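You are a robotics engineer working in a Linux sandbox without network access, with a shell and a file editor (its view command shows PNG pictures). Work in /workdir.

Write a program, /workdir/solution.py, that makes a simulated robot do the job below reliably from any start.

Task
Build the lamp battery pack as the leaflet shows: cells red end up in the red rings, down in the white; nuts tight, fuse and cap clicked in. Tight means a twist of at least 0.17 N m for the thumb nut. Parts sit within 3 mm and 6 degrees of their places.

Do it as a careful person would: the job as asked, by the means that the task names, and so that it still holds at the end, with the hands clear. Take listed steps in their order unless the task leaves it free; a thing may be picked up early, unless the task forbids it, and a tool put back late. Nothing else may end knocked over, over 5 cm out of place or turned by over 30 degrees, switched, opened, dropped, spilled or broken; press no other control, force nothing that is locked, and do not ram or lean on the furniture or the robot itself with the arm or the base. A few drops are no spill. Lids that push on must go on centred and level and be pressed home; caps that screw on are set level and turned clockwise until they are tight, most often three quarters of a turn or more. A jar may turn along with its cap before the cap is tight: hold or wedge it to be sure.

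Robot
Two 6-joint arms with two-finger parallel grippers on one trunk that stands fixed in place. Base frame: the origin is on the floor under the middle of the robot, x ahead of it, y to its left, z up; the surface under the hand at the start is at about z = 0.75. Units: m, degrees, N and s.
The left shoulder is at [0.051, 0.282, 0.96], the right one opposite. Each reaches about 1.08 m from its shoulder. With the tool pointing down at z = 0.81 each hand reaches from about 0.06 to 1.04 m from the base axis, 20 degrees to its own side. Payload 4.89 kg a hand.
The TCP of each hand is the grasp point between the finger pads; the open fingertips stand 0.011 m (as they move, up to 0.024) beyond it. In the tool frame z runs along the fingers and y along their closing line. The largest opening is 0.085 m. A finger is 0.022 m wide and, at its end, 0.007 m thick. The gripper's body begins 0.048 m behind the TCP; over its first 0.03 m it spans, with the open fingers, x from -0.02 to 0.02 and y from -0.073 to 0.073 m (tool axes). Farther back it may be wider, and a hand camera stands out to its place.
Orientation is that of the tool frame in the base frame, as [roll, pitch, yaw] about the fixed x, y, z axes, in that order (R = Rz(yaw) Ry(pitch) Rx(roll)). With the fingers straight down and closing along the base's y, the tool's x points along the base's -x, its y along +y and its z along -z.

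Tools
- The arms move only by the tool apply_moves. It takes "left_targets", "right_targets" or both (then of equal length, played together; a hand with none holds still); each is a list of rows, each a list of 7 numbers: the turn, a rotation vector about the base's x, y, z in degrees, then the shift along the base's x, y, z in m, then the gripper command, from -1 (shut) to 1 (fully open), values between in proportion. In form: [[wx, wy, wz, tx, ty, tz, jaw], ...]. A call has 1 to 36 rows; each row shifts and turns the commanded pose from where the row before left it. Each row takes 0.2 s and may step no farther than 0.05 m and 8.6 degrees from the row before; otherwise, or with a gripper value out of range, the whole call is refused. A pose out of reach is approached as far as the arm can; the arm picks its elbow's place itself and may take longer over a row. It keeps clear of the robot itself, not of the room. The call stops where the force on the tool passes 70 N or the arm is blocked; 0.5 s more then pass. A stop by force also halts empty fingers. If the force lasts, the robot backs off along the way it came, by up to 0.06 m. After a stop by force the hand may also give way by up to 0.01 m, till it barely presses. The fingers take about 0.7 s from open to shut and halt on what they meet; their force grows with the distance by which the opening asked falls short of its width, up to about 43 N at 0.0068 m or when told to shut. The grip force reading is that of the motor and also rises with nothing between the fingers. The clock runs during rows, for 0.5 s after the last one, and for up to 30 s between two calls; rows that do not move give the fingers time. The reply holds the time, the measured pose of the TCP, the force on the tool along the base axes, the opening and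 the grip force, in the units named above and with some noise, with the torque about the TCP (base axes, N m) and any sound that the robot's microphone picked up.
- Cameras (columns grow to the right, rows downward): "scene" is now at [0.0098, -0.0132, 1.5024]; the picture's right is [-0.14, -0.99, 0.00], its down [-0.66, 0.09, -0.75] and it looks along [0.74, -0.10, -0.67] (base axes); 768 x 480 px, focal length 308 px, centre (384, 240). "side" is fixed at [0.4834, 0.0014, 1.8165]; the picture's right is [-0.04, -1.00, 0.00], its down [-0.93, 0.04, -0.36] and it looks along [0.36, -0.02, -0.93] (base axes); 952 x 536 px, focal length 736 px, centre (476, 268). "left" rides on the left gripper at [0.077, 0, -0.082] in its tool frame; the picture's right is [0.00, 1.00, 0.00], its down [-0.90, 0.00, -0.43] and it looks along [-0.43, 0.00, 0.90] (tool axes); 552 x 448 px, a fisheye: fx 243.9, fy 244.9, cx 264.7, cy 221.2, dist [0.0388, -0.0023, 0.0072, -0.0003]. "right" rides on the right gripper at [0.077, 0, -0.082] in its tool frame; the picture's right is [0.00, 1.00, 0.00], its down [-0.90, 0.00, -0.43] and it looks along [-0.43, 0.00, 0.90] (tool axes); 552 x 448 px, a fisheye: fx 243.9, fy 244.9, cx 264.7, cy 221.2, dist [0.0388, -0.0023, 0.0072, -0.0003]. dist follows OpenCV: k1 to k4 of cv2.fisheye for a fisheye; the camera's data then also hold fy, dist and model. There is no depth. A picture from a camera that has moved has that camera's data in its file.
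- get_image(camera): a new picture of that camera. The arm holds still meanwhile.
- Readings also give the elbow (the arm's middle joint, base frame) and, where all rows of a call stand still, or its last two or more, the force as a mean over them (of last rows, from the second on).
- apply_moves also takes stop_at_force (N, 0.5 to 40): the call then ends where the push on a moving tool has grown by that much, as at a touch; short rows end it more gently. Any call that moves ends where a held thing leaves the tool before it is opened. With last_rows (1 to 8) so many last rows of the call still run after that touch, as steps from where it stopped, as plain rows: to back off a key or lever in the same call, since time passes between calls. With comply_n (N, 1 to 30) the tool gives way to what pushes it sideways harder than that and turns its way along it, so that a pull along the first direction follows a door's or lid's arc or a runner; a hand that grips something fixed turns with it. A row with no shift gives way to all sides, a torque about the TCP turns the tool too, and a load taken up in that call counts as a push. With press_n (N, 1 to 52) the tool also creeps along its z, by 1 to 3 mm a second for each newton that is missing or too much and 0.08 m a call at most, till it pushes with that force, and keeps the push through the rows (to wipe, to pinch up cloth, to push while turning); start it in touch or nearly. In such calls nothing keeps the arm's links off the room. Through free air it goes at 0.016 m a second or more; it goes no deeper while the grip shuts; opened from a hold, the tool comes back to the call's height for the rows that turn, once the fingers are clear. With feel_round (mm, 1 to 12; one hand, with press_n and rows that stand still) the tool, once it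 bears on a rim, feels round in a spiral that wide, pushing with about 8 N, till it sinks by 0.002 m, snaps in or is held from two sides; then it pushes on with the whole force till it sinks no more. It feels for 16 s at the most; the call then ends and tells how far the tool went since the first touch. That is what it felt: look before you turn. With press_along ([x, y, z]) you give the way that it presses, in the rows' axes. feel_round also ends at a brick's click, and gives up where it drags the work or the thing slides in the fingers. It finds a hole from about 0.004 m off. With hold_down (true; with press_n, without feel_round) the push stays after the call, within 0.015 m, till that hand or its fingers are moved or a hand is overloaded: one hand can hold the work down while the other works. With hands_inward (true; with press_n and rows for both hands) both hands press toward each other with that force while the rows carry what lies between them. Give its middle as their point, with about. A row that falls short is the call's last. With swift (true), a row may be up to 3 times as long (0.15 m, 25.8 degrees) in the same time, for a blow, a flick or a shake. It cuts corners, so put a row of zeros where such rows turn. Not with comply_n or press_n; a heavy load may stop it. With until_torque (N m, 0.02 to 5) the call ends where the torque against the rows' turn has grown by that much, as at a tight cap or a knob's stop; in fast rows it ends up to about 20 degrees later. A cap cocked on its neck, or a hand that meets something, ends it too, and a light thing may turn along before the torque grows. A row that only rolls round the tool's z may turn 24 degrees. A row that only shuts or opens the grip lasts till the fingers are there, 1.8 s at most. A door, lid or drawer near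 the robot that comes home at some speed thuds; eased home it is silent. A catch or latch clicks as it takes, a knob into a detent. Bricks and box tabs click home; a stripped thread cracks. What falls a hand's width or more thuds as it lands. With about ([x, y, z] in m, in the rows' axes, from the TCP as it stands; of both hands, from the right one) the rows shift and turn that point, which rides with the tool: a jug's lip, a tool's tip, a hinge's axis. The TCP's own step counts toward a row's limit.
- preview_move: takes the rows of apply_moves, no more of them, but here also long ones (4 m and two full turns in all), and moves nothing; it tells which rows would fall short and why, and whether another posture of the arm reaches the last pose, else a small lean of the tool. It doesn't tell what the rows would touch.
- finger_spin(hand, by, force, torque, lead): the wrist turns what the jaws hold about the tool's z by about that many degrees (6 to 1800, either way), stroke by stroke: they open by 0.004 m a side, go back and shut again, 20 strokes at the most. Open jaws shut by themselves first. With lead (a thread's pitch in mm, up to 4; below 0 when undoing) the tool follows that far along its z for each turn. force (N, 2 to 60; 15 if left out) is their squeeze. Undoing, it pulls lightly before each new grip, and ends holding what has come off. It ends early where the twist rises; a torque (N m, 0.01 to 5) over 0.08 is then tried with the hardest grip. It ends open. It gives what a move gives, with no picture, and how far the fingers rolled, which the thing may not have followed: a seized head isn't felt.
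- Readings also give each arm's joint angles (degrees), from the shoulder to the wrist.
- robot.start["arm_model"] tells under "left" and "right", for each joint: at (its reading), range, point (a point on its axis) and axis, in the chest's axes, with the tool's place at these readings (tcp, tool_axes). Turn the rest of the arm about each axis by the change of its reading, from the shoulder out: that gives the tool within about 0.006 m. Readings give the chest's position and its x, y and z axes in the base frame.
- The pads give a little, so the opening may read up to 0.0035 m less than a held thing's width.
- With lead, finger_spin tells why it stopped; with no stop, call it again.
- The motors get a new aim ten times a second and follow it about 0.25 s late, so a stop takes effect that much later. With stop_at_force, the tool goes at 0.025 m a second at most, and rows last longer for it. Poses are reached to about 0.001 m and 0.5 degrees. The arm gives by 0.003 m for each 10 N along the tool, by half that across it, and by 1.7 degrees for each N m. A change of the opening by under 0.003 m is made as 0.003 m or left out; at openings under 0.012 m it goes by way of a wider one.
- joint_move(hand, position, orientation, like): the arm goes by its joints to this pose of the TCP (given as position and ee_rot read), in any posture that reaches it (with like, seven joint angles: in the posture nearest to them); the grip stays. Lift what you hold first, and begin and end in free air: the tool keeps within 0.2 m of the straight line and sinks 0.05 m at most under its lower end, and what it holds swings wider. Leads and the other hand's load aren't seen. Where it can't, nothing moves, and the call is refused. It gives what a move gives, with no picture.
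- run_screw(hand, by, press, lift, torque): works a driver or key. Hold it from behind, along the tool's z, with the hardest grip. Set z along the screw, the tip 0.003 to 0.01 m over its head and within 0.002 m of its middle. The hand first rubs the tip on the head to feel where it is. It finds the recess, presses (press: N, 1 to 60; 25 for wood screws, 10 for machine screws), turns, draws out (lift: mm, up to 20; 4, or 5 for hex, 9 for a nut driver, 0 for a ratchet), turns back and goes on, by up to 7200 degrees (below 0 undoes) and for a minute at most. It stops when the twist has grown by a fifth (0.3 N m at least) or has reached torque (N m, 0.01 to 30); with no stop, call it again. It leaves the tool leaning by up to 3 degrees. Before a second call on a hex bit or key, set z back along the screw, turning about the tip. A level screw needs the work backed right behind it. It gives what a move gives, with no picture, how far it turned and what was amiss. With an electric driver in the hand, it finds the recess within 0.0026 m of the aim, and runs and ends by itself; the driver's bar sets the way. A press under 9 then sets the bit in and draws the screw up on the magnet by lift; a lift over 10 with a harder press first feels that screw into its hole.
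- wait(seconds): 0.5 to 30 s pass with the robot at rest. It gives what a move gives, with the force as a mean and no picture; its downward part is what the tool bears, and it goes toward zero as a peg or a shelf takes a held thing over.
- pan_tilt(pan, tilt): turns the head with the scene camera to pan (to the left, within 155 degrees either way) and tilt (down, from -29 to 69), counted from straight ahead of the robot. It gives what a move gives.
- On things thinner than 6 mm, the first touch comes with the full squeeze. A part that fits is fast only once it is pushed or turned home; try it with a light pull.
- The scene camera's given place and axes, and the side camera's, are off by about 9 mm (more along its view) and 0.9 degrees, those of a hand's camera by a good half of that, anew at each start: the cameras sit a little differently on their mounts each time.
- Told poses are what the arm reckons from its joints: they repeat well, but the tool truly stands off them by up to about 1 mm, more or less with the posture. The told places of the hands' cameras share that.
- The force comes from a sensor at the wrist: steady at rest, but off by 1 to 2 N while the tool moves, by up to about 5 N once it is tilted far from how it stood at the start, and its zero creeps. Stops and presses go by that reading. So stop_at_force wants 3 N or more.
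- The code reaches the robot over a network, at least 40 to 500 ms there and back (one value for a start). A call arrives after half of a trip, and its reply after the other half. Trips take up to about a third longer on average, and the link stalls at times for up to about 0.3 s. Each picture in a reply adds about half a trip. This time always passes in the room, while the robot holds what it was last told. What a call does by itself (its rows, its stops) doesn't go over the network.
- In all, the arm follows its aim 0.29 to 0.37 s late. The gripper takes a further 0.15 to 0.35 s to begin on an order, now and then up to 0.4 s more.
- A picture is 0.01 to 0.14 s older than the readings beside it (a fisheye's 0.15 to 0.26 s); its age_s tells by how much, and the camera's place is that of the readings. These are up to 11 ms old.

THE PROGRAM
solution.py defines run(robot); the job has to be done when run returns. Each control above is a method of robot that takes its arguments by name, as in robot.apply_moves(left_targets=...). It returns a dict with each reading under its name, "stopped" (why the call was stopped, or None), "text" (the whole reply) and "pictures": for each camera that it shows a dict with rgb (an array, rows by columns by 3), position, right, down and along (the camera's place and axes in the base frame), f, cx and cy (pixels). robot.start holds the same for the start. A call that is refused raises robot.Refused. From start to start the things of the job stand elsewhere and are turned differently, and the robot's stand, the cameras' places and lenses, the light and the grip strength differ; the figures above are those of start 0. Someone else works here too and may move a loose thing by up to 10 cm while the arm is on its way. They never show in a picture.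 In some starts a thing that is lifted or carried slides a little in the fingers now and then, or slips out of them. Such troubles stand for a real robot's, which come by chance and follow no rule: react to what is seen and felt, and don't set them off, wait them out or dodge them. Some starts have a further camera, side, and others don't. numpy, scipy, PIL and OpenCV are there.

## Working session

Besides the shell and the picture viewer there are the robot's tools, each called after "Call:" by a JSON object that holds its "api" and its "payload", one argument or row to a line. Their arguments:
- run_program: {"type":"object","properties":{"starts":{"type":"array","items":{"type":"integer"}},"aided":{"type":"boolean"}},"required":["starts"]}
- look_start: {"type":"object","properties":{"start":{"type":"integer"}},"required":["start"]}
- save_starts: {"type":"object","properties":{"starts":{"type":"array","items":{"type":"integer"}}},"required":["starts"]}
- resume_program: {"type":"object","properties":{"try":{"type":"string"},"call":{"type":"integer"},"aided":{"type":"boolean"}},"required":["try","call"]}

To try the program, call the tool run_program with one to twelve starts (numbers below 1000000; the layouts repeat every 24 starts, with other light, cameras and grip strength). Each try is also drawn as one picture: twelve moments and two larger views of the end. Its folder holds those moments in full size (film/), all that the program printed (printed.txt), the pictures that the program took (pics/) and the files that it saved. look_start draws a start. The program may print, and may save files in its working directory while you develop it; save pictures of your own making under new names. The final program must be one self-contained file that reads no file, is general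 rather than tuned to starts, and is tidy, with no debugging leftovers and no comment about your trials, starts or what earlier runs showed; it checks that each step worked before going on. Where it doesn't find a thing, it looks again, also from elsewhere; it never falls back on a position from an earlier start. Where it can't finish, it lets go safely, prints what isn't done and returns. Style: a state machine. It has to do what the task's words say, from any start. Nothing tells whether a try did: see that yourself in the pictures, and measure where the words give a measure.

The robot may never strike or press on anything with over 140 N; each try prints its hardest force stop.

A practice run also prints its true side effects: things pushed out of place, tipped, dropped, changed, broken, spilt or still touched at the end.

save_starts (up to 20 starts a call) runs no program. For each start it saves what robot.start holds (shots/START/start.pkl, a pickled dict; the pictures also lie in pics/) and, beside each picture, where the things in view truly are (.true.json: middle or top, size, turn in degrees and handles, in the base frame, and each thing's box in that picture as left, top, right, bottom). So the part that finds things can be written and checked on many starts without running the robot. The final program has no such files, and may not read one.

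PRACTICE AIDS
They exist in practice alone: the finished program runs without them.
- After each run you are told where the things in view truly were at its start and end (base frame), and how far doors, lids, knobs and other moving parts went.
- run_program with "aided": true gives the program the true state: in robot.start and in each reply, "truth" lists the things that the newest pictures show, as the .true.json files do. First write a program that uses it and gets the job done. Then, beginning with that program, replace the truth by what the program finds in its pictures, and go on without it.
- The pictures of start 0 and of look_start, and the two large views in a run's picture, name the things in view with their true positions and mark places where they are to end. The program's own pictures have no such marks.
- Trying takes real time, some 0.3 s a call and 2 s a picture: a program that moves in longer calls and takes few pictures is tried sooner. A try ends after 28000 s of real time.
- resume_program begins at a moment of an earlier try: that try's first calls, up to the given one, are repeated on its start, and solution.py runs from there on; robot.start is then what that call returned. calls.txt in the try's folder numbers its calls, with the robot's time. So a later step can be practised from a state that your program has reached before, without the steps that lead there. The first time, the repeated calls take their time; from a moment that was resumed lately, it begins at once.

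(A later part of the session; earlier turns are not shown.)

```bash
cd /workdir; cat src/10_geometry.py src/20_kit.py
```

```text
"""Builds the lamp battery pack with two arms and their hand cameras.

The hand cameras are calibrated on the holder's rings and every loose part is found
in their pictures. A state machine then takes the parts in the leaflet's order: it
plans a transfer (straight to the seat, or by way of a resting place where the part
is stood up or passed to the other hand), picks, checks the grip, places and verifies.
Lengths are in metres, angles in degrees, forces in newtons.
"""
import functools
import itertools
import math
from dataclasses import dataclass

import cv2
import numpy as np
from scipy import ndimage
from scipy.optimize import least_squares
from scipy.spatial.transform import Rotation

# --------------------------------------------------------------------------- geometry

MM = 0.001
EX, EY, EZ = np.eye(3)
inverse = np.linalg.inv


def cross(a, b):
    return np.array([a[1] * b[2] - a[2] * b[1], a[2] * b[0] - a[0] * b[2], a[0] * b[1] - a[1] * b[0]])


def unit(v):
    v = np.asarray(v, float)
    return v / (np.linalg.norm(v, axis=-1, keepdims=True) + 1e-12)


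def turn(axis, degrees):
    return cv2.Rodrigues(np.asarray(axis, float) * math.radians(degrees))[0]


def pose(position=(0, 0, 0), rotation=None):
    T = np.identity(4)
    T[:3, 3] = position
    if rotation is not None:
        T[:3, :3] = rotation
    return T


def transform(T, points):
    return np.asarray(points, float) @ T[:3, :3].T + T[:3, 3]


def shifted(T, offset):
    return pose(T[:3, 3] + offset, T[:3, :3])


def angle_between(a, b):
    return math.degrees(math.acos(np.clip(unit(a) @ unit(b), -1, 1)))


def heading(v):
    return math.degrees(math.atan2(v[1], v[0]))


def level(degrees):
    """The level unit vector with this heading."""
    return turn(EZ, degrees) @ EX


def swing(a, b):
    """The shortest rotation that takes the unit vector a to the unit vector b; they must not be opposite."""
    skew = np.outer(b, a) - np.outer(a, b)
    return np.identity(3) + skew + skew @ skew / (1 + a @ b)


def rotation_vector(R):
    return np.degrees(Rotation.from_matrix(R).as_rotvec())


def mismatch(A, B):
    """The distance and the angle between two poses."""
    return np.linalg.norm(A[:3, 3] - B[:3, 3]), np.linalg.norm(rotation_vector(A[:3, :3] @ B[:3, :3].T))


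@dataclass
class Solid:
    """A box or an upright cylinder in its own frame T, in one colour."""
    T: np.ndarray
    half: np.ndarray
    round: bool = False
    paint: str = ""

    def bounds(self):
        reach = np.abs(self.T[:3, :3]) @ self.half
        return np.array([self.T[:3, 3] - reach, self.T[:3, 3] + reach])

    def moved(self, T):
        return Solid(T @ self.T, self.half, self.round, self.paint)

    def turned(self, axis, degrees):
        return self.moved(pose(rotation=turn(axis, degrees)))

    def grown(self, by):
        return Solid(self.T, np.maximum(self.half + by, 1e-6), self.round, self.paint)

    def distance(self, points):
        """Signed distance of points from the surface."""
        x, y, z = np.abs(self.T[:3, :3].T @ (points - self.T[:3, 3]).T)
        gaps = [np.hypot(x, y) - self.half[0]] if self.round else [x - self.half[0], y - self.half[1]]
        gaps = np.array(gaps + [z - self.half[2]])
        return np.sqrt((np.maximum(gaps, 0) ** 2).sum(0)) + np.minimum(gaps.max(0), 0)

    def hit(self, origin, rays):
        """How far unit rays from one origin go before they enter; infinite for a miss."""
        o = (origin - self.T[:3, 3]) @ self.T[:3, :3]
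        d = self.T[:3, :3].T @ rays.T + 1e-12
        middle, spread = -o[:, None] / d, self.half[:, None] / np.abs(d)
        if self.round:
            square = d[0] ** 2 + d[1] ** 2
            middle[:2] = -(o[:2] @ d[:2]) / square
            spread[:2] = np.sqrt(np.maximum(middle[0] ** 2 - (o[:2] @ o[:2] - self.half[0] ** 2) / square, 0))
        near, far = (middle - spread).max(0), (middle + spread).min(0)
        return np.where((near < far) & (near > 0), near, np.inf)

    def skin(self, spacing):
        """Points spread over the surface."""
        ticks = [np.linspace(-h, h, int(math.ceil(2 * h / spacing)) + 1) for h in self.half]
        if self.round:
            count = max(8, int(2 * math.pi * self.half[0] / spacing))
            rim = [level(a) * self.half[0] for a in np.arange(count) * 360 / count]
            points = np.array([p + z * EZ for z in ticks[2] for p in rim])
        else:
            points = np.array(list(itertools.product(*ticks)))
            points = points[(np.abs(points) >= self.half - 1e-9).any(1)]
        return transform(self.T, points)

    def outline(self, eye, spacing):
        """Points on the edges, and on a cylinder's limbs as seen from the eye, with their directions."""
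        ticks = [np.arange(-n, n + 1) * h / (n + 0.7) for h, n in zip(self.half, (self.half // spacing).astype(int))]
        ends = (self.half[2], -self.half[2]) if self.half[2] > 0.1 * MM else (self.half[2],)
        lines = []
        if self.round:
            angles = np.linspace(0, 2 * math.pi, max(12, int(2 * math.pi * self.half[0] / spacing)), endpoint=False)
            out = np.stack([np.cos(angles), np.sin(angles), 0 * angles], 1)
            lines += [(out * self.half[0] + z * EZ, np.cross(EZ, out)) for z in ends]
            seen_from = transform(inverse(self.T), eye)
            aside = math.degrees(math.acos(min(1, self.half[0] / (math.hypot(*seen_from[:2]) + 1e-9))))
            corners = [level(heading(seen_from) + a) * self.half[0] for a in (aside, -aside)]
        else:
            corners = [self.half * (a, b, 0) for a in (1, -1) for b in (1, -1)]
            for z, sign, (k, along) in itertools.product(ends, (1, -1), ((0, EX), (1, EY))):
                lines.append((np.outer(ticks[k], along) + sign * self.half * (EX + EY - along) + z * EZ, along))
        if len(ends) == 2:
            lines += [(np.outer(ticks[2], EZ) + corner, EZ) for corner in corners]
        points = np.concatenate([p for p, _ in lines])
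        tangents = np.concatenate([np.broadcast_to(t, p.shape) for p, t in lines])
        return transform(self.T, points), tangents @ self.T[:3, :3].T


def box(x, y, z, paint=""):
    """A box from its three spans in millimetres; a single number is a centred size."""
    spans = np.array([(-s / 2, s / 2) if np.isscalar(s) else sorted(s) for s in (x, y, z)]) * MM
    return Solid(pose(spans.mean(1)), (spans[:, 1] - spans[:, 0]) / 2, False, paint)


def rod(diameter, z, paint="", at=(0, 0)):
    """An upright cylinder, in millimetres."""
    solid = box(diameter, diameter, z, paint).moved(pose((at[0] * MM, at[1] * MM, 0)))
    solid.round = True
    return solid


def clearance(points, solids, least=0.05):
    """The least distance from any of the points to any of the solids, up to a limit."""
    bounds = np.array([solid.bounds for solid in solids])
    gaps = np.maximum(bounds[:, 0] - points.max(0), points.min(0) - bounds[:, 1]).max(1)
    for k in np.argsort(gaps):
        if gaps[k] >= max(least, 0):
            break
        least = min(least, solids[k].distance(points).min())
    return least


def cast(solids, origin, rays):
    """For each unit ray the distance to the first solid it meets, and that solid's index (-1 for none)."""
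    shape, rays = rays.shape[:-1], rays.reshape(-1, 3)
    depth, index = np.full(len(rays), np.inf), np.full(len(rays), -1)
    ways = np.array([solid.T[:3, 3] for solid in solids]) - origin
    passing = (ways ** 2).sum(1) - np.array([solid.half @ solid.half for solid in solids])
    close = ways @ rays.T > np.where(passing > 0, np.sqrt(np.abs(passing)), -np.inf)[:, None]
    for k in np.flatnonzero(close.any(1)):
        near = np.flatnonzero(close[k])
        hit = solids[k].hit(origin, rays[near])
        first = hit < depth[near]
        depth[near[first]], index[near[first]] = hit[first], k
    return depth.reshape(shape), index.reshape(shape)


# --------------------------------------------------------------------------- the kit
# The jig's frame lies in the middle of the holder's top face: x across the holder,
# y along it towards the circuit board's slot, z up. Shapes are given in millimetres.

TABLE_HEIGHT = 0.75
TABLE_LEVEL, BOARD_LEVEL = -38 * MM, -26 * MM
RINGS = [(x, y, "red" if y in (36, -12) else "white") for x in (21, -21) for y in (36, 12, -12, -36)]
STUDS = (60, -60)
CHIPS = [((5, 15), (8, 17), "black"), ((-7, -1.5), (10.5, 15.5), "black"), ((-18, -12), (5, 19), "steel")]

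FIXTURES = [
    box((-434, 400), 1220, (-80, -38)),                         # table
    box(330, 820, (-38, -26)),                                  # board
    box((440, 600), 3000, (-700, 1500)),                        # wall
    box(109, 114, (-26, -18)), box(50, 216, (-26, -18)),        # holder's rails
    box((-2, 92), (168, 352), (-26, -8)),                       # cell tray
    box((-121, -59), (192, 208), (-26, -10)),                   # circuit board's stand
    box((-104.5, -75.5), (281.5, 298.5), (-26, -12)),           # fuse's stand
    box((-103.5, -76.5), (346.5, 373.5), (-26, -12)),           # cap's stand
    *(box((-115, -65), (y, y + 10), (-26, -16)) for y in (-260, -190)),     # contact plate's stand
    *(rod(6, (-26, -17), at=(x, -340)) for x in (-55, -115))]               # nut pegs

UPRIGHT, INVERTED, LYING, SIDEWAYS = np.eye(3), turn(EX, 180), turn(EX, 90), turn(EY, 90)
QUARTER_ROLLS = [turn(EY, angle) for angle in (90, 180, 270)]
HALF_TURNS, ALL_TURNS = ([turn(EZ, yaw) for yaw in range(0, 360, step)] for step in (180, 15))


@dataclass(eq=False)
class Kind:
    """A sort of part. It is known by its first solid; z is up as it is fitted."""
    name: str
    solids: list
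    count: int = 1
    symmetry: list = ()     # the rotations that leave it as it is
    handles: list = ()      # the solids by which it is pinched, across their own y
    rests: tuple = ()       # the attitudes in which it may be put down
    attitudes: tuple = (UPRIGHT, LYING)     # those in which it may be found
    lookalikes: list = ()   # the turns about its first solid that leave it looking much the same
    marks: list = ()        # faint markings that tell its top from its bottom
    wide: bool = False      # it covers the pack, is held from above and is not looked for upside down

    def __post_init__(self):
        self.main = self.solids[0]
        self.handles = self.handles or [self.main]
        self.radius = max(np.linalg.norm(np.abs(s.T[:3, 3]) + s.half) for s in self.solids)
        self.spacing = np.clip(self.radius / 15, 1.5 * MM, 4 * MM)
        self.skin = np.concatenate([s.skin(max(6 * MM, self.radius / 10)) for s in self.solids])


HOLDER = Kind("holder", [
    box(76.4, 184, (-14, 0)), box(82, 190, (-26, -14)),
    *(rod(24.2, (0, 0.02), paint, (x, y)) for x, y, paint in RINGS),
    *(rod(19.2, (0, 0.04), "black", (x, y)) for x, y, _ in RINGS),
    box(49, (78.8, 81.2), (0, 0.04), "black"), box(15, (-81.6, -78.4), (0, 0.04), "black"),
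    *(rod(6, (0, 79), at=(0, y)) for y in STUDS)])
LEAFLET = Kind("leaflet", [
    box((0, 0.2), 420, (5, 302), "white").turned(EY, 30),
    box((0.2, 20), 420, (5, 302)).turned(EY, 30)])
CELL = Kind("cell", [
    rod(18, (-32, 20.2), "teal"), rod(18, (20.2, 31.2), "red"),
    rod(7.4, (31.2, 32.5), "steel"), rod(14.6, (-32.5, -32), "steel")],
    count=8, symmetry=ALL_TURNS, handles=[rod(18, (-32, 31))], rests=(UPRIGHT, INVERTED, LYING), lookalikes=[INVERTED])
CIRCUIT = Kind("circuit board", [box(48, 1.6, 56, "green")],
               symmetry=HALF_TURNS, rests=(turn(EZ, -90) @ LYING,), handles=[box(48, 1.6, 56), box(1.6, 48, 56).turned(EZ, 90)],
               lookalikes=QUARTER_ROLLS, marks=[box(x, (0.8, 0.9), z, paint).turned(EZ, yaw) for yaw in (0, 180) for x, z, paint in CHIPS])
FUSE = Kind("fuse", [
    box(19, 6, 15, "gold"), *(box(x, 2.4, (-15.5, -7.5), "steel") for x in ((2, 7), (-7, -2)))],
    symmetry=HALF_TURNS, rests=(LYING,), attitudes=(UPRIGHT, LYING, SIDEWAYS), lookalikes=QUARTER_ROLLS,
    handles=[box(6, 19, 15).turned(EZ, 90), box(14, (-15.5, 7.5), 2.4).turned(EX, 90)])
PLATE = Kind("contact plate", [
    box(14, 28, (0, 12), "knob"), box(66, 138, (-3, 0), "white"), *(rod(7.4, (0, 0.02), "black", (0, y)) for y in STUDS)],
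    symmetry=HALF_TURNS, rests=(UPRIGHT,), attitudes=(UPRIGHT, turn(EY, 55), turn(EY, -55)), wide=True,
    handles=[box(28, 14, (0, 12)).turned(EZ, 90), box(14, 28, (0, 12))])
COVER = Kind("cover", [
    box(82, 190, 80, "orange"), rod(25, (40, 56), "black"), *(rod(7, (40, 40.02), "black", (0, y)) for y in STUDS)],
    symmetry=HALF_TURNS, rests=(UPRIGHT,), attitudes=(UPRIGHT,), wide=True, lookalikes=QUARTER_ROLLS,
    handles=[rod(25, (40, 56)).turned(EZ, yaw) for yaw in range(0, 180, 15)])
NUT = Kind("thumb nut", [rod(23.5, 12.4, "gold"), rod(20, 13, "gold"), rod(7.6, 13.04, "black")],
           count=2, symmetry=ALL_TURNS + [R @ INVERTED for R in ALL_TURNS], rests=(UPRIGHT, LYING),
           handles=[rod(23.5, 12.4), box(14, 13, 14).turned(EX, 90)])
CAP = Kind("socket cap", [rod(21.7, (-5, 3.5), "red"), rod(18.7, (-4, 5), "red"), rod(10, (-13, -4), "red")],
           symmetry=ALL_TURNS, rests=(INVERTED, turn(EX, 50)),
           lookalikes=[INVERTED] + [turn(level(yaw), tilt) for yaw in range(0, 360, 45) for tilt in (50, 130)])
KINDS = (COVER, PLATE, CELL, CIRCUIT, CAP, FUSE, NUT)
SNAPPING = (FUSE, CAP)
TALLEST = 82 * MM   # the level that no loose part and no stud rises above


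@dataclass(eq=False)
class Part:
    kind: Kind
    T: np.ndarray
    sided: bool = False     # its top is told from its bottom even if they look alike

    @property
    def position(self):
        return self.T[:3, 3]

    @property
    def axis(self):
        return self.T[:3, 2]

    def solids(self):
        return [s.moved(self.T) for s in self.kind.solids]

    def skin(self):
        return transform(self.T, self.kind.skin)

    def equivalents(self):
        """All the poses that put the part where it is."""
        T = self.T
        if self.kind.main.round:
            across = unit(cross(EZ, self.axis) if abs(self.axis[2]) < 0.99 else cross(self.axis, EX))
            T = pose(self.position, np.stack([cross(across, self.axis), across, self.axis], 1))
        return [T @ pose(rotation=R) for R in self.kind.symmetry if R[2, 2] > 0 or not self.sided]

    def nearest(self, T):
        """Of all the poses that put the part where it is, the one that is turned least from T."""
        return max(self.equivalents(), key=lambda S: np.trace(S[:3, :3].T @ T[:3, :3]))

    def levelled(self):
        """The nearest pose in which the part stands or lies flat."""
        R = self.T[:3, :3]
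        ups = [EZ, -EZ] + ([unit(R[2] * (1, 1, 0))] if self.kind.main.round else [EX, -EX, EY, -EY])
        return pose(self.position, swing(R @ max(ups, key=lambda up: R[2] @ up), EZ) @ R)

    @property
    def lean(self):
        return mismatch(self.T, self.levelled())[1]


class Seat:
    """A part's place in the pack, given in millimetres from the holder's origin."""

    def __init__(self, kind, place, lead, rim, rise, engaged=3, short=0, attitude=UPRIGHT):
        self.kind, self.home = kind, pose(np.array(place) * MM, attitude)
        self.lead = lead * MM       # how far above home the part meets its hole
        self.rim = rim * MM         # the level that the fingertips have to stay above
        self.rise = rise * MM       # how far above home the part is clear of its neighbours
        self.engaged = engaged * MM     # how near home it has to come to count as being in
        self.short = short * MM     # how far above home it is let go, to sink or be screwed down
        self.part = None
        self.fast = kind not in (*SNAPPING, NUT)

    @property
    def done(self):
        return self.part is not None and self.fast


def leaflet_steps():
    """The seats, step by step as the leaflet has them."""
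    cells = [[Seat(CELL, (x, y, 12.5), 20, 0, 70, engaged=14, attitude=attitude) for x, y, paint in RINGS if paint == colour]
             for colour, attitude in (("red", UPRIGHT), ("white", INVERTED))]
    return [*cells,
            [Seat(CIRCUIT, (0, 80, 8), 20, 0, 38, engaged=13, short=4)],
            [Seat(FUSE, (0, -80, 7.5), 8, -3, 25, engaged=7)],
            [Seat(PLATE, (0, 0, 48), 34, 45, 50)],
            [Seat(COVER, (0, 0, 26), 16, 0, 105)],
            [Seat(NUT, (0, y, 72.5), 13, 66, 42, engaged=9, short=6) for y in STUDS],
            [Seat(CAP, (0, 0, 87), 7, 82, 31, engaged=5)]]
```

```bash
cd /workdir; cat src/30_arm.py src/40_camera.py; sed -n 1,131p src/45_vision.py; sed -n 184,212p src/45_vision.py
```

```text
# --------------------------------------------------------------------------- the arms

SIDES = {"left": 1, "right": -1}
SHOULDER = np.array([0.06, 0.42, 0.0])   # left arm's base in the chest's frame
UPPER_ARM, FOREARM, WRIST_ASIDE, WRIST_AHEAD, TOOL_LENGTH = 0.425, 0.392, 0.134, 0.1, 0.242
JOINT_LOW = np.array([-165, -90, 12, -60, 25, -171])
JOINT_HIGH = np.array([165, 108, 158, 265, 155, 171])
FULL_OPENING = 0.085
PAD_HALF_WIDTH = 0.011
FINGERS_DOWN = np.diag([-1.0, 1.0, -1.0])


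def tool_rotation(yaw, tilt=0.0):
    """Fingers down, tilted about their closing line towards the heading yaw."""
    return turn(EZ, yaw) @ turn(EY, -tilt) @ FINGERS_DOWN


def fingertip_reach(opening):
    """How far the fingertips stand beyond the TCP."""
    return math.sqrt(0.0575 ** 2 - (opening / 2 - 0.0057) ** 2) - 0.0333


@functools.lru_cache(None)
def gripper_solids(opening_mm):
    """The fingers, and the body behind them, in the tool's frame."""
    half, tip = opening_mm / 2, fingertip_reach(opening_mm * MM) / MM
    fingers, body = [], [box(40, 76, (-110, -48)), box((-55, -20), 34, (-125, -78)), rod(82, (-200, -108))]
    for s in (1, -1):
        fingers += [box(22, (s * half, s * (half + 7)), (tip - 38, tip)),
                    box(15, (s * (half + 7), s * (half + 13)), (tip - 42, tip - 7))]
        body.append(box(28, (s * half, s * (half + 35)), (tip - 58, tip - 41)))
        for width, a, b in ((28, (half + 27, tip - 53), (57, -80)), (39, (half + 7, tip - 58), (13, -88))):
            start, end = np.array([0, s * a[0], a[1]]), np.array([0, s * b[0], b[1]])
            link = box(width, 17, (0, np.linalg.norm(end - start)))
            body.append(link.moved(pose(start * MM, swing(EZ, unit(end - start)))))
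    return fingers, body


@functools.lru_cache(None)
def gripper_points(opening_mm):
    fingers, body = gripper_solids(opening_mm)
    camera = box((40, 102), 36, (-135, -76))
    tips = [(x, s * opening_mm * MM / 2, fingertip_reach(opening_mm * MM))
            for x in np.linspace(-PAD_HALF_WIDTH, PAD_HALF_WIDTH, 15) for s in (1, -1)]
    return (np.concatenate([s.skin(5.5 * MM) for s in fingers] + [tips]),
            np.concatenate([s.skin((14 if s.round else 8) * MM) for s in body + [camera]]))


class Kinematics:
    """Closed-form kinematics of one arm, elbow up; the right arm mirrors the left."""

    def __init__(self, side, chest):
        self.mirror = np.array([1.0, SIDES[side], 1.0])
        self.base = np.asarray(chest) * self.mirror + SHOULDER

    def joints(self, T):
        """Joint angles for a tool pose; None where the links don't reach."""
        x, z = T[:3, 0] * self.mirror, T[:3, 2] * self.mirror
        wrist = T[:3, 3] * self.mirror - TOOL_LENGTH * z - self.base
        bearing = math.atan2(wrist[1], wrist[0]) + math.asin(min(1, WRIST_ASIDE / math.hypot(*wrist[:2])))
        ahead = np.array([math.cos(bearing), math.sin(bearing), 0])
        aside = np.array([-ahead[1], ahead[0], 0])
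        axis = unit(cross(z, aside))
        end = wrist - WRIST_AHEAD * axis
        r, h = end @ ahead, end[2]
        bend = (r * r + h * h - UPPER_ARM ** 2 - FOREARM ** 2) / (2 * UPPER_ARM * FOREARM)
        if abs(bend) > 1:
            return None
        q3 = math.acos(bend)
        q2 = math.atan2(r, h) - math.atan2(FOREARM * math.sin(q3), UPPER_ARM + FOREARM * bend)
        q4 = q2 + q3 - math.atan2(-axis[2], axis @ ahead)
        return np.degrees([-bearing, q2, q3, q4, math.acos(np.clip(-z @ aside, -1, 1)),
                           math.atan2(cross(axis, x) @ z, -axis @ x)])

    def solve(self, T):
        """Joint angles well within their ranges, or None."""
        q = self.joints(T)
        return q if q is not None and (q > JOINT_LOW).all() and (q < JOINT_HIGH).all() else None

    def forward(self, q):
        """The tool's pose, and points along the middle of the forearm and the wrist."""
        ahead, aside = level(-q[0]), level(90 - q[0])
        elbow = self.base + UPPER_ARM * (turn(aside, q[1]) @ EZ)
        end = elbow + FOREARM * (turn(aside, q[1] + q[2]) @ EZ)
        axis = turn(aside, q[1] + q[2] - q[3]) @ ahead
        knuckle = end - WRIST_ASIDE * aside
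        wrist = knuckle + WRIST_AHEAD * axis
        z = turn(axis, q[4]) @ -aside
        x = turn(-z, q[5]) @ -axis
        spine = np.array([(elbow + end) / 2, end, end + 0.03 * aside, (end + knuckle) / 2, knuckle,
                          knuckle - 0.02 * axis, (knuckle + wrist) / 2, wrist, wrist - 0.02 * z]) * self.mirror
        x, z, tcp = x * self.mirror, z * self.mirror, (wrist + TOOL_LENGTH * z) * self.mirror
        return pose(tcp, np.stack([x, cross(z, x), z], 1)), spine


# --------------------------------------------------------------------------- pictures


class Lens:
    """A hand camera's fisheye."""

    def __init__(self, picture):
        self.focal = float(picture["f"]), float(picture["fy"])
        self.centre = float(picture["cx"]), float(picture["cy"])
        self.size = np.array(picture["rgb"].shape[1::-1])
        self.dist = [float(k) for k in picture["dist"]]
        self.angles = np.linspace(0, 1.5, 300)
        self.radii = self.radius(self.angles)

    def radius(self, angle):
        (k1, k2, k3, k4), square = self.dist, angle * angle
        return angle * (1 + square * (k1 + square * (k2 + square * (k3 + square * k4))))

    def project(self, v):
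        x, y, z = v[..., 0], v[..., 1], v[..., 2]
        off = np.sqrt(x * x + y * y) + 1e-12
        scale = self.radius(np.minimum(np.arctan2(off, z), 1.5)) / off
        return np.stack([x * scale * self.focal[0] + self.centre[0], y * scale * self.focal[1] + self.centre[1]], -1)

    def rays(self, pixels):
        flat = (pixels - self.centre) / self.focal
        radius = np.hypot(flat[..., :1], flat[..., 1:]) + 1e-12
        angle = np.interp(radius, self.radii, self.angles)
        return np.concatenate([flat / radius * np.sin(angle), np.cos(angle)], -1)


def sample(image, pixels):
    """The image's values at these pixels, interpolated."""
    flat = pixels.reshape(-1, 2).astype(np.float32)
    grid = np.resize(flat, (len(flat) // 1000 + 1, 1000, 2))
    values = cv2.remap(image, grid, None, cv2.INTER_LINEAR)
    return values.reshape(-1, *image.shape[2:])[:len(flat)].reshape(*pixels.shape[:-1], *image.shape[2:])


def ramp(value, zero, one):
    return np.clip((value - zero) / (one - zero), 0, 1)


def filled_in(image, width):
    """The image with its dark gaps up to this width filled."""
    return cv2.morphologyEx(image, cv2.MORPH_CLOSE, np.ones((width, width), np.uint8))


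HUES = {"red": (-25, 12), "orange": (13, 32), "gold": (30, 68), "green": (72, 145), "teal": (157, 190)}
HOLDER_GREY = np.array([0.96, 1.0, 1.035])


class View:
    """A picture from a hand camera, and the hand's state when it was taken."""

    def __init__(self, hand, picture):
        self.hand, self.lens, self.rgb = hand, Lens(picture), picture["rgb"]
        axes = np.stack([picture[name] for name in ("right", "down", "along")], 1)
        self.told = pose(picture["position"], Rotation.from_matrix(axes).as_matrix())
        self.tool, self.opening = hand.told, hand.opening
        self.settle()

    def settle(self):
        """Takes over the hand's present calibration."""
        self.T = inverse(self.hand.jig) @ self.told @ self.hand.mount
        self.eye, self.back, self.tints = self.T[:3, 3], inverse(self.T), {}

    @property
    def light(self):
        """The picture in linear light, in which blur doesn't shift an edge."""
        return cv2.LUT(self.rgb, np.linspace(0, 1, 256, dtype=np.float32) ** 2.2)

    def project(self, points):
        back = self.back.astype(points.dtype)
        return self.lens.project(points @ back[:3, :3].T + back[:3, 3])

    def rays(self, pixels):
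        return self.lens.rays(pixels) @ self.T[:3, :3].T

    def frames(self, pixels, border=4):
        """Which pixels lie in the picture's lit circle."""
        x, y, lens = pixels[..., 0], pixels[..., 1], self.lens
        return (np.minimum(x, y) > border) & (x < lens.size[0] - 1 - border) & (y < lens.size[1] - 1 - border) \
            & ((x - lens.centre[0]) ** 2 + (y - lens.centre[1]) ** 2 < (1.06 * lens.focal[0] - border) ** 2)

    def gripper(self, grown):
        fingers, body = gripper_solids(round(self.opening / MM))
        tool = inverse(self.hand.jig) @ self.tool
        return [s.moved(tool).grown(grown) for s in fingers] + [s.moved(tool).grown(3 * grown) for s in body]

    def sees(self, points, solids=()):
        """Which points are in the picture, hidden neither by the gripper nor by these solids."""
        depth, _ = cast([*solids, *self.gripper(2 * MM)], self.eye, unit(points - self.eye))
        return self.frames(self.project(points)) & (depth > np.linalg.norm(points - self.eye, axis=-1) - MM)

    def tint(self, paint):
        """How well each pixel suits a paint, from 0 to 255."""
        if paint not in self.tints:
            colour = cv2.GaussianBlur((self.rgb / self.hand.grey).astype(np.float32), (0, 0), 0.6)
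            hue, saturation, value = cv2.split(cv2.cvtColor(colour, cv2.COLOR_RGB2HSV))
            brightest = min(1.9, 250 / self.hand.grey[1])
            if paint in HUES:
                hue = (hue + 60) % 360 - 60
                clipped = (hue < 70) * ramp(np.float32(self.rgb[..., 0]), 240, 254)   # which makes a red look yellower
                hue *= 1 - (0.38 if paint == "orange" else 0.28) * clipped
                low, high = HUES[paint]
                hued = ramp(hue, low - 3, low + 3) * ramp(hue, high + 3, high - 3)
                tint = hued * ramp(saturation, 0.33, 0.53) * ramp(saturation * value, 0.06, 0.14)
                if paint == "gold":   # a lamp's glare whitens all of a face but its rim
                    rim = hued * ramp(colour[..., 1] - colour[..., 2], 0.17 * brightest, 0.3 * brightest)
                    tint = np.maximum(tint, filled_in(rim, 55) * ramp(colour[..., 1], 0.72 * brightest, 0.85 * brightest))
            elif paint == "black":
                tint = ramp(value, 0.8, 0.35) * ramp(saturation * value, 0.2, 0.1)
            elif paint == "knob":
                tint = ramp(value, 1.1, 0.6) * ramp(filled_in(self.tint("white"), 55) / 255, 0.1, 0.4)
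            elif paint == "white":
                tint = ramp(value * (1 - saturation), 0.55 * brightest, brightest)
            else:
                tint = ramp(saturation, 0.2, 0.08) * ramp(value, 0.4, 0.7)
            self.tints[paint] = np.uint8(255 * tint)
        return self.tints[paint]

    def suits(self, paint, pixels):
        return sample(self.tint(paint), pixels) / 255


# --------------------------------------------------------------------------- measuring parts

WEIGHTS = {"black": 0.6, "white": 0.15, "steel": 0.6, "": 0.0}   # how telling the dull paints are


def edges(part, view, others, aside):
    """Points on a part's edges that are in plain sight, their pixels and their normals in the picture.

    Also, for each point and for so many pixels to either side of it, the paint there and whether it is the part's.
    """
    eye = transform(inverse(part.T), view.eye)
    points, tangents = map(np.concatenate, zip(*(s.outline(eye, part.kind.spacing) for s in part.kind.solids)))
    pixels = view.project(transform(part.T, points))
    normals = unit(view.project(transform(part.T, points + 1e-4 * tangents)) - pixels)[:, ::-1] * (1, -1)
    own = part.solids()
    solids = own + list(others) + view.gripper(1.2 * MM)
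    depth, index = cast(solids, view.eye, view.rays(pixels + normals * np.array([-aside, 0, aside])[:, None, None]))
    distance = np.linalg.norm(points - eye, axis=1)
    paints = np.array([s.paint for s in solids] + [""])[index]
    mine = (index >= 0) & (index < len(own))
    plain = (depth[1] > distance - 0.5 * MM) & (mine | (depth > distance - 1.5 * MM)).all(0)
    return points[plain], pixels[plain], normals[plain], paints[:, plain], mine[:, plain]


def creases(part, views, others):
    """The mean contrast across the edges that lie within a part's silhouette."""
    contrasts = [0.1]
    for view in views:
        _, pixels, normals, _, mine = edges(part, view, others, 2)
        inner = mine.all(0) & view.frames(pixels)
        left, right = (sample(view.rgb, pixels + side * normals)[inner].sum(1, dtype=float) for side in (-1, 1))
        contrasts += list(2 * np.abs(left - right) / (left + right + 1))
    return np.mean(contrasts)


class Trace:
    """Points on a part's outline, and where one picture shows that outline."""

    def __init__(self, part, view, others, reach):
        self.view = view
        points, pixels, normals, paints, mine = edges(part, view, others, 0.5)
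        keep = view.frames(pixels, reach + 4) & (paints[0] != paints[2]) & (mine[0] | mine[2])
        points, pixels, normals, paints, mine = points[keep], pixels[keep], normals[keep], paints[:, keep], mine[:, keep]

        # The change of paint along the normal gives the edge roughly; the change of colour there gives it finely.
        steps = np.arange(-reach - 1, reach + 1.01, 0.5)
        line = pixels[:, None] + normals[:, None] * steps[:, None]
        lead = np.zeros(line.shape[:2])
        for paint in set(paints.ravel()) - {""}:
            lead += ((paints[0] == paint) * 1.0 - (paints[2] == paint))[:, None] * view.suits(paint, line)
        fall = lead[:, :-4] - lead[:, 4:]
        best = np.argmax(fall * np.exp(-0.5 * (steps[2:-2] / (1.5 * reach)) ** 2), 1)
        offset, steps = steps[2:-2][best], np.arange(-2.5, 2.51, 0.5)
        greyless = 0.8 * np.isin(paints, list(HUES)).any(0)[:, None]
        picture = view.light
        for _ in range(2):
            light = sample(picture, pixels[:, None] + normals[:, None] * (offset[:, None] + steps)[..., None])
            contrast = light[:, -3:].mean(1) - light[:, :3].mean(1)
            lighter = contrast.mean(1)
            contrast -= greyless * lighter[:, None]
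            change = np.einsum("nsc,nc->ns", light[:, 2:] - light[:, :-2], unit(contrast)).clip(0) ** 2 + 1e-12
            offset = offset + change @ steps[1:-1] / change.sum(1)
        found = (fall[np.arange(len(best)), best] > 0.18) & (np.abs(offset) < reach + 1)

        self.expected = len(points)
        self.points, self.normals = points[found], normals[found]
        self.seen = (pixels + normals * offset[:, None])[found]
        self.darkward = -(lighter / (light.mean((1, 2)) + 0.01)).clip(-1, 1)[found]

    def misses(self, T, bloom=0.0):
        """How many pixels the outline of a part at pose T lies off the one seen."""
        return ((self.view.project(transform(T, self.points)) - self.seen) * self.normals).sum(1) + bloom * self.darkward


def adjust(place, doubt, part, views, others, reaches):
    """Lays a part's outline on the pictures by changing the numbers that place() takes, each within its doubt.

    Returns the share of the outline that is then met.
    """
    x = np.zeros(len(doubt) + 1)
    for reach in reaches:
        traces = [Trace(part, view, others, reach) for view in views]
        slack = 0.4 + 0.15 * reach

        def residuals(x):
            place(x[:-1] * doubt)
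            scaled = [(t.misses(part.T, x[-1]) / slack, 0.3 + len(t.points) / 100) for t in traces]
            return np.concatenate([np.sign(r) * np.sqrt(np.log1p(r * r) / share) for r, share in scaled] + [x])

        x = least_squares(residuals, x, diff_step=1e-3, max_nfev=8, method="trf").x
        place(x[:-1] * doubt)
    met = sum((np.abs(t.misses(part.T, x[-1])) < 1).sum() for t in traces)
    return met / max(10, sum(t.expected for t in traces))


def nudged(T, change, axes=UPRIGHT):
    """A pose shifted (first three numbers) and turned (last three) about its own origin."""
    return pose(T[:3, 3] + axes @ change[:3], turn(axes @ change[3:], 1) @ T[:3, :3])


def fit(part, views, others, shift, lean, reaches=(5, 3, 2), axes=UPRIGHT):
    """Refines a part's pose, which is in doubt by shift (mm) and lean (degrees) along and about the axes."""
    start = part.T

    def place(change):
        part.T = nudged(start, change, axes)
        if part.kind.main.round:
            part.T = pose(part.position, swing(start[:3, 2], part.axis) @ start[:3, :3])

    return adjust(place, np.r_[np.ones(3) * shift * MM, np.ones(3) * lean], part, views, others, reaches)


def evidence(part, views, others):
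    """How much of the pictures a part explains: a sum over its pixels, and the share of its main paint that is met."""
    own, total, met = part.solids() + [mark.moved(part.T) for mark in part.kind.marks], 0.0, []
    for view in views:
        hull = view.project(transform(part.T, part.kind.skin))
        low, high = hull.min(0), hull.max(0)
        step = max(1.0, (high - low).max() / 40)
        pixels = np.mgrid[low[0]:high[0]:step, low[1]:high[1]:step].reshape(2, -1).T
        pixels = pixels[view.frames(pixels)]
        if len(pixels):
            index = cast(own + list(others) + view.gripper(2 * MM), view.eye, view.rays(pixels))[1]
            for k, solid in enumerate(own):
                suits = view.suits(solid.paint, pixels[index == k])
                total += WEIGHTS.get(solid.paint, 1.0) * (2 * suits - 1).sum() * step ** 2
                if k == 0 and len(suits) > 12:
                    met.append(suits.mean())
    return total, np.mean(met or 0)


def calibrate(hand, views):
    """Finds the camera's mount, the jig's frame and the holder's grey from pictures of the empty holder."""
    def setter():
        mount, jig = hand.mount, hand.jig

        def place(change):
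            hand.mount = mount @ nudged(pose(), change[:6])
            hand.jig = jig @ nudged(pose(), np.r_[change[6:9], 0, 0, change[9]])
            for view in views:
                view.settle()
        return place

    matches = [(view, *spot_rings(view, (0.08, 0.09), (-4, 0, 4))) for view in views]
    pixels = [(view, view.project(centres)) for view, score, centres in matches if score > RING_MATCH]
    if len(pixels) < 4:
        return False
    doubt, place = np.array([0.01] * 3 + [1] * 3 + [0.02, 0.02, 0.05 * MM, 5]), setter()

    def residuals(x):
        place(x * doubt)
        return np.concatenate([(view.project(RING_CENTRES) - seen).ravel() for view, seen in pixels] + [x])

    x = least_squares(residuals, np.zeros(10), loss="soft_l1").x
    bare = np.array(list(itertools.product((-30, -15, 15, 30), (-70, -55, 55, 70), (0,)))) * MM
    hand.grey = np.median(np.concatenate([sample(v.rgb, v.project(bare))[v.sees(bare)] for v in views]), 0) / HOLDER_GREY
    place(x * doubt)
    return adjust(setter(), doubt, Part(HOLDER, pose()), views, FIXTURES, (3, 2, 1.5)) > 0.6
```

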